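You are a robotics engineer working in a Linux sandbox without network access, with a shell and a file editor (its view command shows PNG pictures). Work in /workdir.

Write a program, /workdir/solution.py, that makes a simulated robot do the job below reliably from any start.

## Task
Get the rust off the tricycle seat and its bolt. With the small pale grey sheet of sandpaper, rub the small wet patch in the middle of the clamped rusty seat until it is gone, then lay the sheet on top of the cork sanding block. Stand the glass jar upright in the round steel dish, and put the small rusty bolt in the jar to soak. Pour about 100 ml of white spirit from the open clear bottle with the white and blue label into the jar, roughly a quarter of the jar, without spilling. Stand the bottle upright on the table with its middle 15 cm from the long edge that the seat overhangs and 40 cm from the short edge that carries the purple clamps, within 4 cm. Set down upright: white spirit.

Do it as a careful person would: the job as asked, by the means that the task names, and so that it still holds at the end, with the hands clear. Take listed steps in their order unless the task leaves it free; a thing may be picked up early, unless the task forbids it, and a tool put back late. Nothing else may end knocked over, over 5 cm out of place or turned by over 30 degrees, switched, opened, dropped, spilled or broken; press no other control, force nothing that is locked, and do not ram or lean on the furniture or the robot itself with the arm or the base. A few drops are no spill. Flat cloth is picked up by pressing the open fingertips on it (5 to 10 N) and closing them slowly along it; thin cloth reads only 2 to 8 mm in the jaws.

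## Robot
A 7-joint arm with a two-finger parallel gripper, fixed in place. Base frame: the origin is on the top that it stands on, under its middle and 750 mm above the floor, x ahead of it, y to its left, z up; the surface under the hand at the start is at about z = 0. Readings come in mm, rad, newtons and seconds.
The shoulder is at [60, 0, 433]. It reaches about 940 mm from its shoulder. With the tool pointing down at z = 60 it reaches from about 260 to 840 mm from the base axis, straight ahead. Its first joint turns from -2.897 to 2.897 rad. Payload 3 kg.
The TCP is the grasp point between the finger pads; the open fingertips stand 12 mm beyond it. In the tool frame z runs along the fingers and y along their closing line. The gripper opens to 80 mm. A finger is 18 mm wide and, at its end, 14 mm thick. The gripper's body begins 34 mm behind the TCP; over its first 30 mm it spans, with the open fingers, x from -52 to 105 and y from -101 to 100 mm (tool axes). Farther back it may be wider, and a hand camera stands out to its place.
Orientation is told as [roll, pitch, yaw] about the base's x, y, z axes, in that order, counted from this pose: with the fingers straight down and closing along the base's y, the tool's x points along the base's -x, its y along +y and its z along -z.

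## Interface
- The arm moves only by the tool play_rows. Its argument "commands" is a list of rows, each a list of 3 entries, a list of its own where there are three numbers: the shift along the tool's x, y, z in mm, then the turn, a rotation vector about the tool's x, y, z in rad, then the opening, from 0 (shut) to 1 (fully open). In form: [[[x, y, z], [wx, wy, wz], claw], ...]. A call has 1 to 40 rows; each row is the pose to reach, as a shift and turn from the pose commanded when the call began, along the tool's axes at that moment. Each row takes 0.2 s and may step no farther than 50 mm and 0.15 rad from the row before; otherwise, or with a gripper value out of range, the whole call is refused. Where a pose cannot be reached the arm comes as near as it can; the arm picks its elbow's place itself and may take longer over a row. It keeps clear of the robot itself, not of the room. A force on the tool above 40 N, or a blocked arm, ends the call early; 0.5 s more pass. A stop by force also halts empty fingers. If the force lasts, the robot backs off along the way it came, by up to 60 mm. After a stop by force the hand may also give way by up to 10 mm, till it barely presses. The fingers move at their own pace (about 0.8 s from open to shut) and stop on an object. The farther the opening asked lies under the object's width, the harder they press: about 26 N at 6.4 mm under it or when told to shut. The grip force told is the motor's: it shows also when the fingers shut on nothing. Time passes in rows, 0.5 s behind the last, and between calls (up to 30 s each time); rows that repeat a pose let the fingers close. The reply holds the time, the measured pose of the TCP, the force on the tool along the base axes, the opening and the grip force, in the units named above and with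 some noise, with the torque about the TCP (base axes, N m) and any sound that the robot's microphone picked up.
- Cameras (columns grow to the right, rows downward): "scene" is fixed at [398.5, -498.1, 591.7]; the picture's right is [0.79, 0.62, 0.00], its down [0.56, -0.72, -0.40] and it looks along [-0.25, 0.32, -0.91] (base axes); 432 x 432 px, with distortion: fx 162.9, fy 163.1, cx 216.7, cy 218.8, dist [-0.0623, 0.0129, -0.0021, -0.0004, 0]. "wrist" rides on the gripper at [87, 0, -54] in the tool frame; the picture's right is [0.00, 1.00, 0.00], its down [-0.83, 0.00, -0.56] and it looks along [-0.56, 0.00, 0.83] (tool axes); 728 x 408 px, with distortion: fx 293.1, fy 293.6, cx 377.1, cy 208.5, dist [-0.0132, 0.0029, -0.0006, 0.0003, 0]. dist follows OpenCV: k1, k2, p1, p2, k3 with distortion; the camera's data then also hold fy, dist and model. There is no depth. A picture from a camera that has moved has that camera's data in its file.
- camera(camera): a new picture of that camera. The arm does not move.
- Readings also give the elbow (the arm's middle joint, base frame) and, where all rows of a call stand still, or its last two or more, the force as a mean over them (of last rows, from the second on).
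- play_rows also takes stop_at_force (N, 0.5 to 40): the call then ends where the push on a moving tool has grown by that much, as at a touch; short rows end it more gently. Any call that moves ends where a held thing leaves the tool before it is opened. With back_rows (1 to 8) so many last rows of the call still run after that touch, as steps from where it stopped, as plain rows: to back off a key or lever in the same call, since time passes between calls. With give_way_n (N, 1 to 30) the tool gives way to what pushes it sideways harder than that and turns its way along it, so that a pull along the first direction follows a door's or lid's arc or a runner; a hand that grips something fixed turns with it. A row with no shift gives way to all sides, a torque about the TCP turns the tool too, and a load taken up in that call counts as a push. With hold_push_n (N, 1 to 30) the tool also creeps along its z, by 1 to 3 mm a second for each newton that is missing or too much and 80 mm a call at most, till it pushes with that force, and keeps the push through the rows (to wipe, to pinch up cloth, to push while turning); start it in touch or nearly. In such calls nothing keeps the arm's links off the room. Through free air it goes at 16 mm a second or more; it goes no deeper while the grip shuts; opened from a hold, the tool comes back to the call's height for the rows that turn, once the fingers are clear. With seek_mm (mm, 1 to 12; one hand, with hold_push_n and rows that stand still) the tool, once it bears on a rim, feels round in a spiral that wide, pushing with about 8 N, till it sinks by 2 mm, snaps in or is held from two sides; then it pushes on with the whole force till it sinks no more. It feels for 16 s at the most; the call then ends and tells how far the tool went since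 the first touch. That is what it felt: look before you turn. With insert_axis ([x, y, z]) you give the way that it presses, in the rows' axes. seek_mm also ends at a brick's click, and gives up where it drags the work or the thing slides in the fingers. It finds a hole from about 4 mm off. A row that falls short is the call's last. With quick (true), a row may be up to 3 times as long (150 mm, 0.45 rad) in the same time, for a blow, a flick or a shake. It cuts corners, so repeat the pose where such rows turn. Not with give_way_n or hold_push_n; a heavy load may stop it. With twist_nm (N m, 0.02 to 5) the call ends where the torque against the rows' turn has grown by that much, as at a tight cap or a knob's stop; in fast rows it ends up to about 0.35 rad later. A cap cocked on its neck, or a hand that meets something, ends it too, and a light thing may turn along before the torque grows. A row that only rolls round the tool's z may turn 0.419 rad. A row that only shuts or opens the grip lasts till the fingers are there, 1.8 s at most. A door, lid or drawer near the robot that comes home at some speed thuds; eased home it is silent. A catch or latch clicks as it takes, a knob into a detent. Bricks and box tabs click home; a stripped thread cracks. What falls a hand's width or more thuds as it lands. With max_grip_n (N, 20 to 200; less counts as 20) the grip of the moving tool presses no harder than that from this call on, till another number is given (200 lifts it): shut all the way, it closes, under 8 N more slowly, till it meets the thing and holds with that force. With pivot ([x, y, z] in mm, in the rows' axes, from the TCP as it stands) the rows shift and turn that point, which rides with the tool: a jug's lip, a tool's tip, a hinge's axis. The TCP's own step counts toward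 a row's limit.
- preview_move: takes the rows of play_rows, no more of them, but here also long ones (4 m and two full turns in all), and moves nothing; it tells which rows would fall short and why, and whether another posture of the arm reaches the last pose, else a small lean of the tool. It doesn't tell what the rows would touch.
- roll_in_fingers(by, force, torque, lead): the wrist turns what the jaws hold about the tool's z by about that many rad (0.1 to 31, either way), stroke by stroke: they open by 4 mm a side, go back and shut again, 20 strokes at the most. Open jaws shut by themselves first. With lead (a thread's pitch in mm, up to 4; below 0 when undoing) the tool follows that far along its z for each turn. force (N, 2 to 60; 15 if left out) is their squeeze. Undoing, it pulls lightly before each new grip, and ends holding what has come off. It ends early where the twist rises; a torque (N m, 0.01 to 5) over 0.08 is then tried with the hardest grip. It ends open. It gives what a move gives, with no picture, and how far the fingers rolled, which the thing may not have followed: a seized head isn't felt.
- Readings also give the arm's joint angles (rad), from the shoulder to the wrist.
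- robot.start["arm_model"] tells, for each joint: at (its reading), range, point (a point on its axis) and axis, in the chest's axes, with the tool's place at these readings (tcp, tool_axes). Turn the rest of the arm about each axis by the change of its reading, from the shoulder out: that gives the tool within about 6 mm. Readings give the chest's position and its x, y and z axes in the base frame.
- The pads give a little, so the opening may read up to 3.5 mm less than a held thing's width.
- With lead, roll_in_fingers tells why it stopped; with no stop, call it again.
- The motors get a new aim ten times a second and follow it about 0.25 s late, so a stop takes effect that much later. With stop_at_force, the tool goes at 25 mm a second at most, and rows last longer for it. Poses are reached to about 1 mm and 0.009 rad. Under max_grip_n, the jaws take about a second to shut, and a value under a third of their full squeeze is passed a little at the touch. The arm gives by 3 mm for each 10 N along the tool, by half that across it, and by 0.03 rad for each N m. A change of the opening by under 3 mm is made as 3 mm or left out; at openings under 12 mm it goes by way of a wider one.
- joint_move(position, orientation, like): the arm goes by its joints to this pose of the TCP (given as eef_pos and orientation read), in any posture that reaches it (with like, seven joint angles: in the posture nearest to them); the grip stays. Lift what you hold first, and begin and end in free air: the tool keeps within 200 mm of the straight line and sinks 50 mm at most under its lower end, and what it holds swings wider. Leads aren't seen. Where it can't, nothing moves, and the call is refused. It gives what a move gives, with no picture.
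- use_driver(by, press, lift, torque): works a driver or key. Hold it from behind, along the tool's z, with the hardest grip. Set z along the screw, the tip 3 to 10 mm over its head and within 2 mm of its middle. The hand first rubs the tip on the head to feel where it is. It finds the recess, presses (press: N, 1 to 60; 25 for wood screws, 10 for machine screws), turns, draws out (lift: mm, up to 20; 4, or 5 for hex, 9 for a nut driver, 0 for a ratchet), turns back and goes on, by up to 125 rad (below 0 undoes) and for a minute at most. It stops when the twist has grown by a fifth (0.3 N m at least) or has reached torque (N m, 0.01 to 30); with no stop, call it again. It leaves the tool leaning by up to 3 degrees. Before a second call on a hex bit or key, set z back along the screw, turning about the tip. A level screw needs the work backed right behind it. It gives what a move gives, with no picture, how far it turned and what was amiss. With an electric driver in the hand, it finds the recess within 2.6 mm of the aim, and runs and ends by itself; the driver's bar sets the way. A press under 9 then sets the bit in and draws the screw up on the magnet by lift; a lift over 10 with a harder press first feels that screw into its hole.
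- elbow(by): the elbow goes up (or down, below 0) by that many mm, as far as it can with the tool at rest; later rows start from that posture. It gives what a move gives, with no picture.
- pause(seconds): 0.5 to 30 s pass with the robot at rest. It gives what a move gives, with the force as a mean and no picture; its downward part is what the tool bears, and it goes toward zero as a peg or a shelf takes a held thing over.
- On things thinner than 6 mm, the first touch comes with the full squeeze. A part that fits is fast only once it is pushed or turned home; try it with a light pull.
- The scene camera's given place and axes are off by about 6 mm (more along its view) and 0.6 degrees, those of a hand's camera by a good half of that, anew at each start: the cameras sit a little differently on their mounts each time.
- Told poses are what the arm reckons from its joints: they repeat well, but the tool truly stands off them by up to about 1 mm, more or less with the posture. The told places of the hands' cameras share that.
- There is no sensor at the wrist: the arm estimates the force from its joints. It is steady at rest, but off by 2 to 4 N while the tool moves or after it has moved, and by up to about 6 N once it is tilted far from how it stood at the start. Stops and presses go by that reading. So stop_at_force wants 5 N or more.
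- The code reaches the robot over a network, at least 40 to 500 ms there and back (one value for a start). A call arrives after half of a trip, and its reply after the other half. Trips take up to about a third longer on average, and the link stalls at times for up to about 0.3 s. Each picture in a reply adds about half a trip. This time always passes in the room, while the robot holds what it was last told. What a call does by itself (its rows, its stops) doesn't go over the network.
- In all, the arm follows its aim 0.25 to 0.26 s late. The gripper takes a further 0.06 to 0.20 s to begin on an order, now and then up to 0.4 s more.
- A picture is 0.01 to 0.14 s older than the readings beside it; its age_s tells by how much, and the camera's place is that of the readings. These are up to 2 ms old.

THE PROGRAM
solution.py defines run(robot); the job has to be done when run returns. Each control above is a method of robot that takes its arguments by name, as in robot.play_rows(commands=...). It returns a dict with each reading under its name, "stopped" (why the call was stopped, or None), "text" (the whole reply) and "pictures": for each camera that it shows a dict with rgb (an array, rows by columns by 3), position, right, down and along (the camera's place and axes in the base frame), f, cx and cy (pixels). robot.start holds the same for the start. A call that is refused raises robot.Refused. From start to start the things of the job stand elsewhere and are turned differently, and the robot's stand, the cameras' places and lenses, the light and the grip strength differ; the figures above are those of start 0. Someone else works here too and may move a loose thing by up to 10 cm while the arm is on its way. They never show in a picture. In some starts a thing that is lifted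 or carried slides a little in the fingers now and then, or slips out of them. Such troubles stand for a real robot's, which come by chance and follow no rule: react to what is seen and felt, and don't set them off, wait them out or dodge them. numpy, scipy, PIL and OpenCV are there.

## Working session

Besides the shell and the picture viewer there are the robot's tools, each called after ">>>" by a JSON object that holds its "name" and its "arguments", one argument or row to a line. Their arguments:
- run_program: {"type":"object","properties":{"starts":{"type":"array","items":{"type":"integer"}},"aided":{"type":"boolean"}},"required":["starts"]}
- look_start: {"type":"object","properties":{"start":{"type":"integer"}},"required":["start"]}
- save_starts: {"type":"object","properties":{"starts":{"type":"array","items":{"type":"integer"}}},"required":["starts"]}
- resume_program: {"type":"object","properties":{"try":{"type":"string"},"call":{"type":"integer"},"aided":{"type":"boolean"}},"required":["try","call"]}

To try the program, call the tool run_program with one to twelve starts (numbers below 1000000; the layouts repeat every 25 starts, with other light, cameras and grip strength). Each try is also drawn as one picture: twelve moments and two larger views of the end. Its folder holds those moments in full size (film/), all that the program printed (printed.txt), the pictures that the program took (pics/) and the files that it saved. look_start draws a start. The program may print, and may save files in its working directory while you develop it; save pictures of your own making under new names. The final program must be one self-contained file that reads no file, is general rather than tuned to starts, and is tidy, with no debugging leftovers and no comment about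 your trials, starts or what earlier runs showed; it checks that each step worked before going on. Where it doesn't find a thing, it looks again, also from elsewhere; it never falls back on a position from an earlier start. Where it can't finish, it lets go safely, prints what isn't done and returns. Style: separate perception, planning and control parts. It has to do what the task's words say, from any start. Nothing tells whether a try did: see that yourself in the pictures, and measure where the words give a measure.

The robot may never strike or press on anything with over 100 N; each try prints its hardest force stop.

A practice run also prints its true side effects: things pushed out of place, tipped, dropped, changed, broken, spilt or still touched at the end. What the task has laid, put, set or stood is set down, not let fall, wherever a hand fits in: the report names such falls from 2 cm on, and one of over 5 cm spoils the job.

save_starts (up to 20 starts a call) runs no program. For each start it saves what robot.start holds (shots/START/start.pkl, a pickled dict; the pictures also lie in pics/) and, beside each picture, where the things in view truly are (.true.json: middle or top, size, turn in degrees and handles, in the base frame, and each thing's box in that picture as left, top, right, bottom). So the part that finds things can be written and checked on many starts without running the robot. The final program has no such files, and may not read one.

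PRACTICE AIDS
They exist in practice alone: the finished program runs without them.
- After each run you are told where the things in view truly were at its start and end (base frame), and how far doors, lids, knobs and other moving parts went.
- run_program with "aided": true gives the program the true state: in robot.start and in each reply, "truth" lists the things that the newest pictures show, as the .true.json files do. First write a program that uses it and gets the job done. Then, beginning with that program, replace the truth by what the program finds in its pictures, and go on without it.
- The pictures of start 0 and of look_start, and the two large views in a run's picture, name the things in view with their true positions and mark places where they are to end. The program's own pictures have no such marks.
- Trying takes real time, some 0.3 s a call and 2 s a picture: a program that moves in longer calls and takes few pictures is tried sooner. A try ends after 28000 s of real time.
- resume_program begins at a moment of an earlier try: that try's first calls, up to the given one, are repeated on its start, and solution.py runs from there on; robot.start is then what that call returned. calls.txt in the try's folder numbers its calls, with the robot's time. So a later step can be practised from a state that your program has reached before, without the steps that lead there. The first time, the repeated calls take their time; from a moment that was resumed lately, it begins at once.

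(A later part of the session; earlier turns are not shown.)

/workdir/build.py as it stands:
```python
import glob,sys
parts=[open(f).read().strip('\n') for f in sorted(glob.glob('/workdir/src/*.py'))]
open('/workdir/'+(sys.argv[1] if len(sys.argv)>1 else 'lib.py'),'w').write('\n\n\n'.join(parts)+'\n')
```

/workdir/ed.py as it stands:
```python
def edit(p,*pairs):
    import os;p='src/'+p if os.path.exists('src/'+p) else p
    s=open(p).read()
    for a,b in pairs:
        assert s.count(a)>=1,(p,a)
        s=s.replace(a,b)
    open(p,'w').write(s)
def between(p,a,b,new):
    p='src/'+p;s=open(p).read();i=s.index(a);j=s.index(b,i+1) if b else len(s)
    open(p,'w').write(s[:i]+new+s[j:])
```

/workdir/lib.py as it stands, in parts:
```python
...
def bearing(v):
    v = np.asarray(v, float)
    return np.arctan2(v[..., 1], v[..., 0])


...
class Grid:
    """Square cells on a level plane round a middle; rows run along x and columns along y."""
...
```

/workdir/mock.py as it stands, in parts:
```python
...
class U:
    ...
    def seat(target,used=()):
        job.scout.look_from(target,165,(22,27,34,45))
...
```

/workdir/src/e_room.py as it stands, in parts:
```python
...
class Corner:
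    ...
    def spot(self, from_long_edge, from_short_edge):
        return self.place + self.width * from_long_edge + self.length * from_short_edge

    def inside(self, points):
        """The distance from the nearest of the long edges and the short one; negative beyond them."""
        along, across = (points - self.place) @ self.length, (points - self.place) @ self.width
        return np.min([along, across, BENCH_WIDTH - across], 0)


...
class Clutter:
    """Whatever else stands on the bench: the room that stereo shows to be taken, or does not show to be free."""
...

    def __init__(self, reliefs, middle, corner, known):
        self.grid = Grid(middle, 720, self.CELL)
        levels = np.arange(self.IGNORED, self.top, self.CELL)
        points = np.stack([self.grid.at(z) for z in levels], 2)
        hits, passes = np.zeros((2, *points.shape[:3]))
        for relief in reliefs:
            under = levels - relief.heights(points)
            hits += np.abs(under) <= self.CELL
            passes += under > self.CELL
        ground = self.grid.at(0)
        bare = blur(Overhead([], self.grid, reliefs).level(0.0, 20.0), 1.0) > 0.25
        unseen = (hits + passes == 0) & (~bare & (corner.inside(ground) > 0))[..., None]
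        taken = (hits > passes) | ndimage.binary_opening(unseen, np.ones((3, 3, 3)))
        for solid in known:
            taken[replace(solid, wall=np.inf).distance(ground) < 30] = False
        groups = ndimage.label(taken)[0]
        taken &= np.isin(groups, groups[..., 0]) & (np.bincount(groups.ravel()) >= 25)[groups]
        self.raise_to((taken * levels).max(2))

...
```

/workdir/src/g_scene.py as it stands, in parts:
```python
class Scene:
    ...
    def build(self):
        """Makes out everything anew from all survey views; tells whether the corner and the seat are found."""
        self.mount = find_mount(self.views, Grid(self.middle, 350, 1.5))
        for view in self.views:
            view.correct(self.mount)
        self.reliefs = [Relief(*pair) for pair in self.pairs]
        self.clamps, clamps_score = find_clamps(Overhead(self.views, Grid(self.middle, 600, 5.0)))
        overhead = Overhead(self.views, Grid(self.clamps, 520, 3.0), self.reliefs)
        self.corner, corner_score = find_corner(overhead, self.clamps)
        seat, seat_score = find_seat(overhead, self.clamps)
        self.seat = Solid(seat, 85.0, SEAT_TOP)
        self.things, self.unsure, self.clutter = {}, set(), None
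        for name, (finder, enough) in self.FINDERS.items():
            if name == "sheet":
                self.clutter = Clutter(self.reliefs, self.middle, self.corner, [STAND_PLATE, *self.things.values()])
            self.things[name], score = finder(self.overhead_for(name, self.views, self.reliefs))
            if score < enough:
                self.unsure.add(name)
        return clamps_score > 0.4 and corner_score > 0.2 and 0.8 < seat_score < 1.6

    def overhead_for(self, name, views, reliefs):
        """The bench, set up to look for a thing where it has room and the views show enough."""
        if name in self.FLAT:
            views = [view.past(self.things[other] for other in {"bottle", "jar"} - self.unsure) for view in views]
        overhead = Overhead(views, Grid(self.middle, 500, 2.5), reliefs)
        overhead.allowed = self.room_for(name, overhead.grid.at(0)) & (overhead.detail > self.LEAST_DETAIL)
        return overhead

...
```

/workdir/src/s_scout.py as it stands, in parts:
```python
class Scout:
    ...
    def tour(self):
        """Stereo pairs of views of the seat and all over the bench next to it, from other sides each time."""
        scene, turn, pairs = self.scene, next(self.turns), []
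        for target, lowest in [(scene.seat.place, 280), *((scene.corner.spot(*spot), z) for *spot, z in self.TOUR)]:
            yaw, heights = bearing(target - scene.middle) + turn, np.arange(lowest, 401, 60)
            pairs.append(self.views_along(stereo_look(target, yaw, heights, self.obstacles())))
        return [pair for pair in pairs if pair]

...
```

```bash
cd /workdir && cat src/q_routes.py
```

```text
CAMERA_PLACE, CAMERA_PITCH = np.array([87.0, 0.0, -54.0]), 34.2 * DEG


def outward(place):
    return float(bearing(place[:2] - ARM_TRUNK.place))


def within_reach(place, nearest=350.0, farthest=680.0):
    radius = np.clip(apart(place, ARM_TRUNK.place), nearest, farthest)
    return at_height(ARM_TRUNK.place, place[2]) + heading(outward(place)) * radius


def aimed(tool_pose, target, up, aside):
    """The pose, shifted level till the target shows by these angles off the middle of the picture."""
    axes = axes_of(tool_pose)
    eye = tool_pose[:3] + axes @ CAMERA_PLACE
    ray = axes @ [np.sin(up - CAMERA_PITCH), np.tan(aside), np.cos(up - CAMERA_PITCH)]
    return shifted(tool_pose, target - eye - ray * (target[2] - eye[2]) / ray[2])


def panorama(place):
    """Ways to turn the upright hand about itself, high over a place."""
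    place = within_reach(at_height(place, 420))
    arcs = [np.array([pose(place, outward(place) + turn * DEG) for turn in range(first, last + 1, 40)])
            for first, last in ((-100, 180), (-80, 160), (-40, 120))]
    return [[Stage(np.array([arc, arc[::-1]]), [], np.full(2, 0.5 * k), heights=(0,))] for k, arc in enumerate(arcs)]


def stereo_look(target, yaw, heights, solids):
    """Ways to two poses side by side that look at a target from above, about along a yaw."""
    routes, costs = [], []
    for (rank, height), turn in itertools.product(enumerate(heights), np.array([0, -30, 30]) * DEG):
        place = within_reach(at_height(target - heading(yaw + turn) * height / 2, height))
        middle = pose(place, bearing(target - place))
        step = axes_of(middle)[:, 1] * height * 0.075
        routes.append([shifted(middle, -step), shifted(middle, step)])
        costs.append(0.3 * rank + abs(turn))
    return [[Stage(np.array(routes), solids, np.array(costs), heights=(0, 400))]]


def near_look(target, distance, elevations, solids, load, used=(), up=0.0):
    """Ways to see a target an angle up from the picture's middle, best from a new side with nothing in between."""
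    ways = []
    for rank, elevation in enumerate(np.array(elevations) * DEG):
        routes, costs = [], []
        for yaw in around(12):
            sight = distance * (UP * np.sin(elevation) - heading(yaw) * np.cos(elevation))
            angles = pose(np.zeros(3), yaw, np.pi / 2 - elevation - CAMERA_PITCH + up)
            routes.append([shifted(angles, target + sight - axes_of(angles) @ CAMERA_PLACE)])
            line = target + np.linspace(0.15, 1, 12)[:, None] * sight
            gap = min(solid.distance(line).min() for solid in [*solids, STAND_PLATE] if solid.distance(target) > 1)
            costs.append(0.3 * rank + np.clip(1 - gap / 35, 0, 1.5) + sum(abs(wrap(yaw - old)) < 1 for old in used))
        ways.append([Stage(np.array(routes), solids, np.array(costs), load)])
    return ways


class Hold:
    """A way to hold a thing. Its routes go by a pose with a good view and a near one to that of the grasp."""

    NAME, OPENING, RELEASE_OPENING, WIDTHS = None, FULL_OPENING, FULL_OPENING, (0.0, 0.0)
    RISE, LIFT, LOWERING, SLACK = 25.0, 50.0, 30.0, 8.0
    CARRY = dict(margin=15)
    PACE = {}
    UPRIGHT, SQUEEZE = False, 200.0

    def __init__(self, lean=0.0):
        self.lean = lean

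    @property
    def cost(self):
        return abs(self.lean)

    @property
    def spheres(self):
        return finger_spheres(self.WIDTHS[1])

    @property
    def bulk(self):
        """Points round what is held, in tool axes."""
        directions = np.vstack([np.eye(3), -np.eye(3)])
        return (self.spheres[:, None, :3] + (self.spheres[:, None, 3:] + 5) * directions).reshape(-1, 3)

    def at(self, foot, yaw):
        """The tool's pose while the thing rests on the point foot."""
        raise NotImplementedError

    def with_point_on(self, point, spot, yaw):
        angles = pose(np.zeros(3), yaw, self.lean)
        return shifted(angles, spot - axes_of(angles) @ point)

    def grasps(self, thing):
        return [self.at(thing.place, yaw) for yaw in around(24)]

    def way_in(self, grasp):
        near = raised(grasp, self.RISE)
        return [shifted(near, -75 * axes_of(grasp)[:, 2]), near]

    def way_down(self, down):
        return self.way_in(raised(down, self.LOWERING - self.RISE))

    def take(self, thing, solids):
        routes = [[*self.way_in(grasp), grasp, raised(grasp, self.LIFT)] for grasp in self.grasps(thing)]
        return Stage(np.array(routes), solids, self.cost, finger_spheres(self.OPENING), margin=15, touched=[thing])

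    def put(self, foot, solids, yaws=around(24), costs=0.0, touched=()):
        downs = [self.at(foot, yaw) for yaw in yaws]
        routes = [[*self.way_down(down), down, *self.way_in(down)[::-1]] for down in downs]
        return Stage(np.array(routes), solids, costs, self.spheres, touched=list(touched), release=2,
                     load_after=finger_spheres(self.RELEASE_OPENING), **self.CARRY)


class SheetHold(Hold):
    """The sheet pinched into a fold; the fingers lean about their closing line, askew to the sheet's length."""

    NAME, WIDTHS = "sheet", (1.0, 9.0)
    LIFT, LOWERING, CIRCLE, STROKE = 60.0, 35.0, 10.0, 54.0

    def __init__(self, lean=0.0, skew=0.0):
        super().__init__(lean)
        self.skew = skew
        self.OPENING = 50.0 if abs(skew) < 20 * DEG else 36.0
        self.RELEASE_OPENING = self.OPENING + 6

    @classmethod
    def all(cls):
        holds = [cls(lean * DEG, skew * DEG) for lean in (0, 20, -20, -35, -50) for skew in (0, -25, 25, -45, 45)]
        return sorted(holds, key=lambda hold: hold.cost)

    @property
    def cost(self):
        return abs(self.lean) + 1.5 * abs(self.skew)

    def at(self, foot, yaw):
        return self.with_point_on(np.array([FINGER_HALF_WIDTH * np.sign(self.lean), 0, TIP]), foot, yaw)

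    def yaws(self, thing):
        return thing.yaw + self.skew + np.array([-1, 1]) * np.pi / 2

    def grasps(self, thing):
        return [self.at(thing.place, yaw) for yaw in self.yaws(thing)]

    @property
    def bulk(self):
        return np.array(list(itertools.product((-25, 25), (-30, 30), (0, 42))), float)

    def wipe(self, spot, solids):
        """Down on a spot, round it, and off it along the fold; at the end of the reach, a little short of it."""
        away, routes, costs = outward(spot), [], []
        for yaw, short, side in itertools.product(away + around(12), (0, 10, 20), (1, -1)):
            if side * np.cos(yaw - away) < 0.3:
                touch = self.at(spot - heading(away) * short, yaw)
                end = shifted(touch, heading(yaw) * side * self.STROKE)
                routes.append([raised(touch, 60), touch, shifted(touch, heading(away) * self.CIRCLE), end, raised(end, 60)])
                costs.append(short / 12)
        return Stage(np.array(routes), solids, np.array(costs), self.spheres, margin=10)

    def circles(self, touch):
        """Twice round a pose, from it and back to it."""
        angles = np.linspace(0, 4 * np.pi, 60)
        radii = self.CIRCLE * np.minimum(np.minimum(angles, angles[::-1]) / 2, 1)
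        return np.array([shifted(touch, offset) for offset in heading(angles) * radii[:, None]])

    def lay(self, block, solids):
        turns = np.array([0, -20, 20, -40, 40]) * DEG
        return self.put(at_height(block.place, block.top), solids, (self.yaws(block) + turns[:, None]).ravel(),
                        2 * np.repeat(np.abs(turns), 2), [block])


class JarHold(Hold):
    """The jar held by the wall of its neck, to one side of the fingers."""

    NAME, OPENING, RELEASE_OPENING, WIDTHS = "jar", 36.0, 30.0, (2.0, 12.0)
    RISE, LIFT, LOWERING = 30.0, 25.0, DISH_HEIGHT + 8
    CARRY = dict(heights=(0, 220, 360), margin=8, may_jump=False)
    PACE = dict(step=25, turn=0.1)
    UPRIGHT = True
    GRIP_RADIUS, GRIP_HEIGHT = 36.5, 96.0

    def __init__(self, lean, side):
        super().__init__(lean)
        self.side = side

    @classmethod
    def all(cls):
        return [cls(lean * DEG, side) for lean in (0, -25, 25, -40) for side in (1, -1)]

    @property
    def spheres(self):
        tool = self.at(np.zeros(3), 0.0)
        ring = cylinder(JAR_RADIUS, (0, 35, 70, JAR_HEIGHT))
        return np.c_[(ring - tool[:3]) @ axes_of(tool), np.zeros(len(ring))]

    def at(self, foot, yaw):
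        wall = foot + heading(yaw + self.side * np.pi / 2) * self.GRIP_RADIUS
        return pose(wall + UP * self.GRIP_HEIGHT, yaw, self.lean)

    def way_down(self, down):
        rim = down[:3] - self.at(UP * (DISH_FLOOR - DISH_HEIGHT), down[3])[:3]
        return [aimed(raised(down, self.LOWERING), rim, 12 * DEG, self.side * 20 * DEG), raised(down, self.LOWERING)]

    @staticmethod
    def spot(dish, bolt):
        """In the dish, off its middle only to leave the hand room by the robot's own stand and by the bolt."""
        def merit(spot):
            return (min(STAND_PLATE.distance(spot), JAR_RADIUS + 20) + 0.3 * min(apart(spot, ARM_TRUNK.place), 260)
                    + 0.4 * min(apart(spot, bolt.place) if bolt else 0, 150) - 0.2 * apart(spot, dish.place))
        spots = [dish.place + heading(angle) * radius for radius in (0, 6, 12, 16) for angle in around(12)]
        return at_height(max(spots, key=merit), DISH_FLOOR)


class BoltHold(Hold):
    """The bolt held by the top of its shank, or across its middle if it lies."""

    NAME, OPENING, RELEASE_OPENING, WIDTHS = "bolt", 30.0, 18.0, (2.0, 13.0)
    DROP_OPENING, SLACK = 13.0, BOLT_HEIGHT

    @classmethod
    def all(cls):
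        return [cls(lean * DEG) for lean in (0, -15, 15, -28, 28, -35, 35, -45, -55)]

    def at(self, foot, yaw):
        return self.with_point_on(np.array([4.0 * np.sign(self.lean), 0, TIP - 9]), foot + UP * BOLT_HEIGHT, yaw)

    def grasps(self, thing):
        if thing.top == BOLT_HEIGHT:
            return super().grasps(thing)
        edge = np.array([FINGER_HALF_WIDTH * np.sign(self.lean), 0, TIP])
        return [self.with_point_on(edge, thing.place + UP, thing.yaw + turn + skew * DEG)
                for turn in around(2) for skew in (0, -25, 25)]

    def drop(self, jar, solids):
        """As deep into the jar as the gripper's body allows."""
        palm = 34 * np.cos(self.lean) - 24 * np.sin(abs(self.lean))
        foot = at_height(jar.place, jar.top - min(palm - 4, 22) - self.at(np.zeros(3), 0.0)[2])
        routes = [[*self.way_in(raised(down, 45)), down, raised(down, 45), raised(down, 120)]
                  for down in (self.at(foot, yaw) for yaw in around(12))]
        return Stage(np.array(routes), solids, 2 * self.cost, self.spheres, margin=15, touched=[jar])


class BottleHold(Hold):
    """The bottle in a level grip round its body, with the camera on top."""

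    NAME, WIDTHS = "bottle", (55.0, 78.0)
    LIFT, LOWERING = 15.0, 30.0
    CARRY = dict(heights=(135, 230, 360), margin=15, may_jump=False)
    PACE = dict(step=20, turn=0.06)
    UPRIGHT, SQUEEZE = True, 24.0
    APPROACH, OVER_MOUTH = 70.0, BOTTLE_HEIGHT + 42
    SLANTS = np.array([90, 60, 35]) * DEG
    PLAY, CLEAR_OUTLINE = np.array([2.0, 1.0, 2.0, 1e-3, 0.02, 0.008]), 1.3

    def __init__(self, height=100.0, slant=SLANTS[0]):
        super().__init__()
        self.height, self.slant = height, slant
        self.bottle = BottlePose(np.array([LABEL_TOP - height, 0, 5.0]), np.array([1.0, 0, 0]))

    @classmethod
    def all(cls):
        return sorted((cls(height, slant) for height in (100.0, 120.0) for slant in cls.SLANTS), key=lambda hold: hold.cost)

    @property
    def cost(self):
        return (self.height - 100) / 40 + (self.SLANTS[0] - self.slant)

    @property
    def spheres(self):
        heights = np.arange(30.0, BOTTLE_HEIGHT, 20.0)
        body = np.c_[self.bottle.at(heights[:, None]), bottle_radius(heights)]
        foot = self.bottle.wall(np.zeros(12), np.full(12, BOTTLE_RADIUS), around(12), UP)
        return np.vstack([body, np.c_[foot, np.zeros(12)], super().spheres])

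    def refit(self, view):
        """Notes how the bottle sits in the fingers, since it may slide."""
        bottle, score = fit_bottle(view, self.bottle, self.PLAY)
        if score > self.CLEAR_OUTLINE:
            self.bottle = bottle

    def at(self, foot, yaw):
        angles = pose(np.zeros(3), yaw, np.pi / 2 + np.arcsin(self.bottle.axis[2]), np.pi)
        return shifted(angles, foot - axes_of(angles) @ self.bottle.at(0))

    def way_in(self, grasp):
        near = shifted(grasp, -heading(grasp[3]) * self.APPROACH)
        return [raised(near, self.OVER_MOUTH - near[2]), near]

    def way_down(self, down):
        return [raised(down, self.LOWERING + 5), raised(down, self.LOWERING)]

    def glance(self, here, jar, solids):
        """Out to a pose with the bottle tipped part way, where the jar shows next to it, and back."""
        routes, costs = [], []
        for turn, side, lean, height in itertools.product((0, -0.5, 0.5), (1, -1), (65, 80), (140, 190)):
            aside = pose(UP * (jar.top + height), here[3] + turn, lean * DEG, np.pi + side * 45 * DEG)
            routes.append([here, aimed(aside, at_height(jar.place, jar.top), 16 * DEG, side * 38 * DEG), here])
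            costs.append(abs(turn) / 2 + lean / 50 + height / 300)
        return Stage(np.array(routes), solids, np.array(costs), self.spheres, (0,), 10, False)

    def pour(self, jar, solids, slant):
        paths = [PourPath(self, jar, yaw, side * slant, solids) for yaw in around(36) for side in (1, -1)]
        tipping = np.array([path.at(PourPath.TILTS[::3]) for path in paths])
        costs = [(path.heights[-3] - jar.top - 20) / 50 + self.SLANTS[0] - slant for path in paths]
        routes = np.concatenate([tipping, tipping[:, -2::-1]], 1)
        return Stage(routes, solids + [jar], costs, self.spheres, (0, 230, 360), 10, False)


class PourPath:
    """Poses that tip the bottle with its lip over the jar, as low as there is room for.

    The bottle tips toward a side that lies by the slant to the right of where the level fingers point."""

    TILTS = np.arange(0, 106, 5) * DEG
    LIP_SHORT_OF_MIDDLE = 7.0
    GAP = 13.0

    def __init__(self, hold, jar, yaw, slant, solids):
        self.yaw, self.slant = yaw, slant
        self.lip = hold.bottle.at(BOTTLE_HEIGHT) + np.array([0, np.sin(slant), np.cos(slant)]) * BOTTLE_NECK
        self.aim = at_height(jar.place, 0) - heading(yaw - slant) * self.LIP_SHORT_OF_MIDDLE
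        spheres = np.vstack([Planner.HAND, hold.spheres])
        radii = spheres[:, 3]
        self.heights = np.zeros(len(self.TILTS))
        poses = self.at(self.TILTS)
        centres = poses[:, None, :3] + spheres[:, :3] @ axes_of(poses).transpose(0, 2, 1)
        needed = radii - centres[..., 2]
        for solid in [solid for solid in solids if solid.top <= jar.top] + [jar, STAND_PLATE]:
            beside = np.maximum(solid.distance(centres * [1, 1, 0]) - self.GAP, 0)
            over = solid.top + np.sqrt(np.maximum(radii ** 2 - beside ** 2, 0)) - centres[..., 2]
            needed = np.where(beside <= radii, np.maximum(needed, over), needed)
        lowest = np.maximum.accumulate(needed.max(1)[::-1])[::-1] + self.GAP
        self.heights = np.maximum(lowest, np.interp(self.TILTS, [10 * DEG, 40 * DEG], [lowest[0], 0]))

    def at(self, tilts):
        tilts = np.atleast_1d(tilts)
        sin, cos = np.sin(self.slant), np.cos(self.slant)
        poses = np.c_[self.aim + UP * np.interp(tilts, self.TILTS, self.heights)[:, None],
                      self.yaw - self.slant + np.arctan2(sin, cos * np.cos(tilts)), np.arccos(cos * np.sin(tilts)),
                      np.pi + np.arctan2(sin * np.sin(tilts), np.cos(tilts))]
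        poses[:, :3] -= axes_of(poses) @ self.lip
        return poses

    def between(self, first, last):
        return self.at(np.linspace(first, last, int(abs(last - first) / (5 * DEG)) + 2))
```

```bash
cd /workdir && export OMP_NUM_THREADS=1 OPENBLAS_NUM_THREADS=1 && python - <<'E'
from ed import *
edit('e_room.py',('''    def inside(self, points):
        """The distance from the nearest of the long''','''    @property
    def work_area(self):
        """The middle of the bench's end by the seat."""
        return self.spot(290.0, 290.0)

    def inside(self, points):
        """The distance from the nearest of the long'''),
('def __init__(self, reliefs, middle, corner, known):\n        self.grid = Grid(middle, 720, self.CELL)','def __init__(self, reliefs, corner, known):\n        self.grid = Grid(corner.work_area, 720, self.CELL)'))
edit('g_scene.py',('Clutter(self.reliefs, self.middle, self.corner,','Clutter(self.reliefs, self.corner,'),('Grid(self.middle, 500, 2.5)','Grid(self.corner.work_area, 500, 2.5)'))
edit('s_scout.py',('bearing(target - scene.middle) + turn, np','bearing(target - scene.corner.work_area) + turn, np'))
E
python build.py
```

```text
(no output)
```

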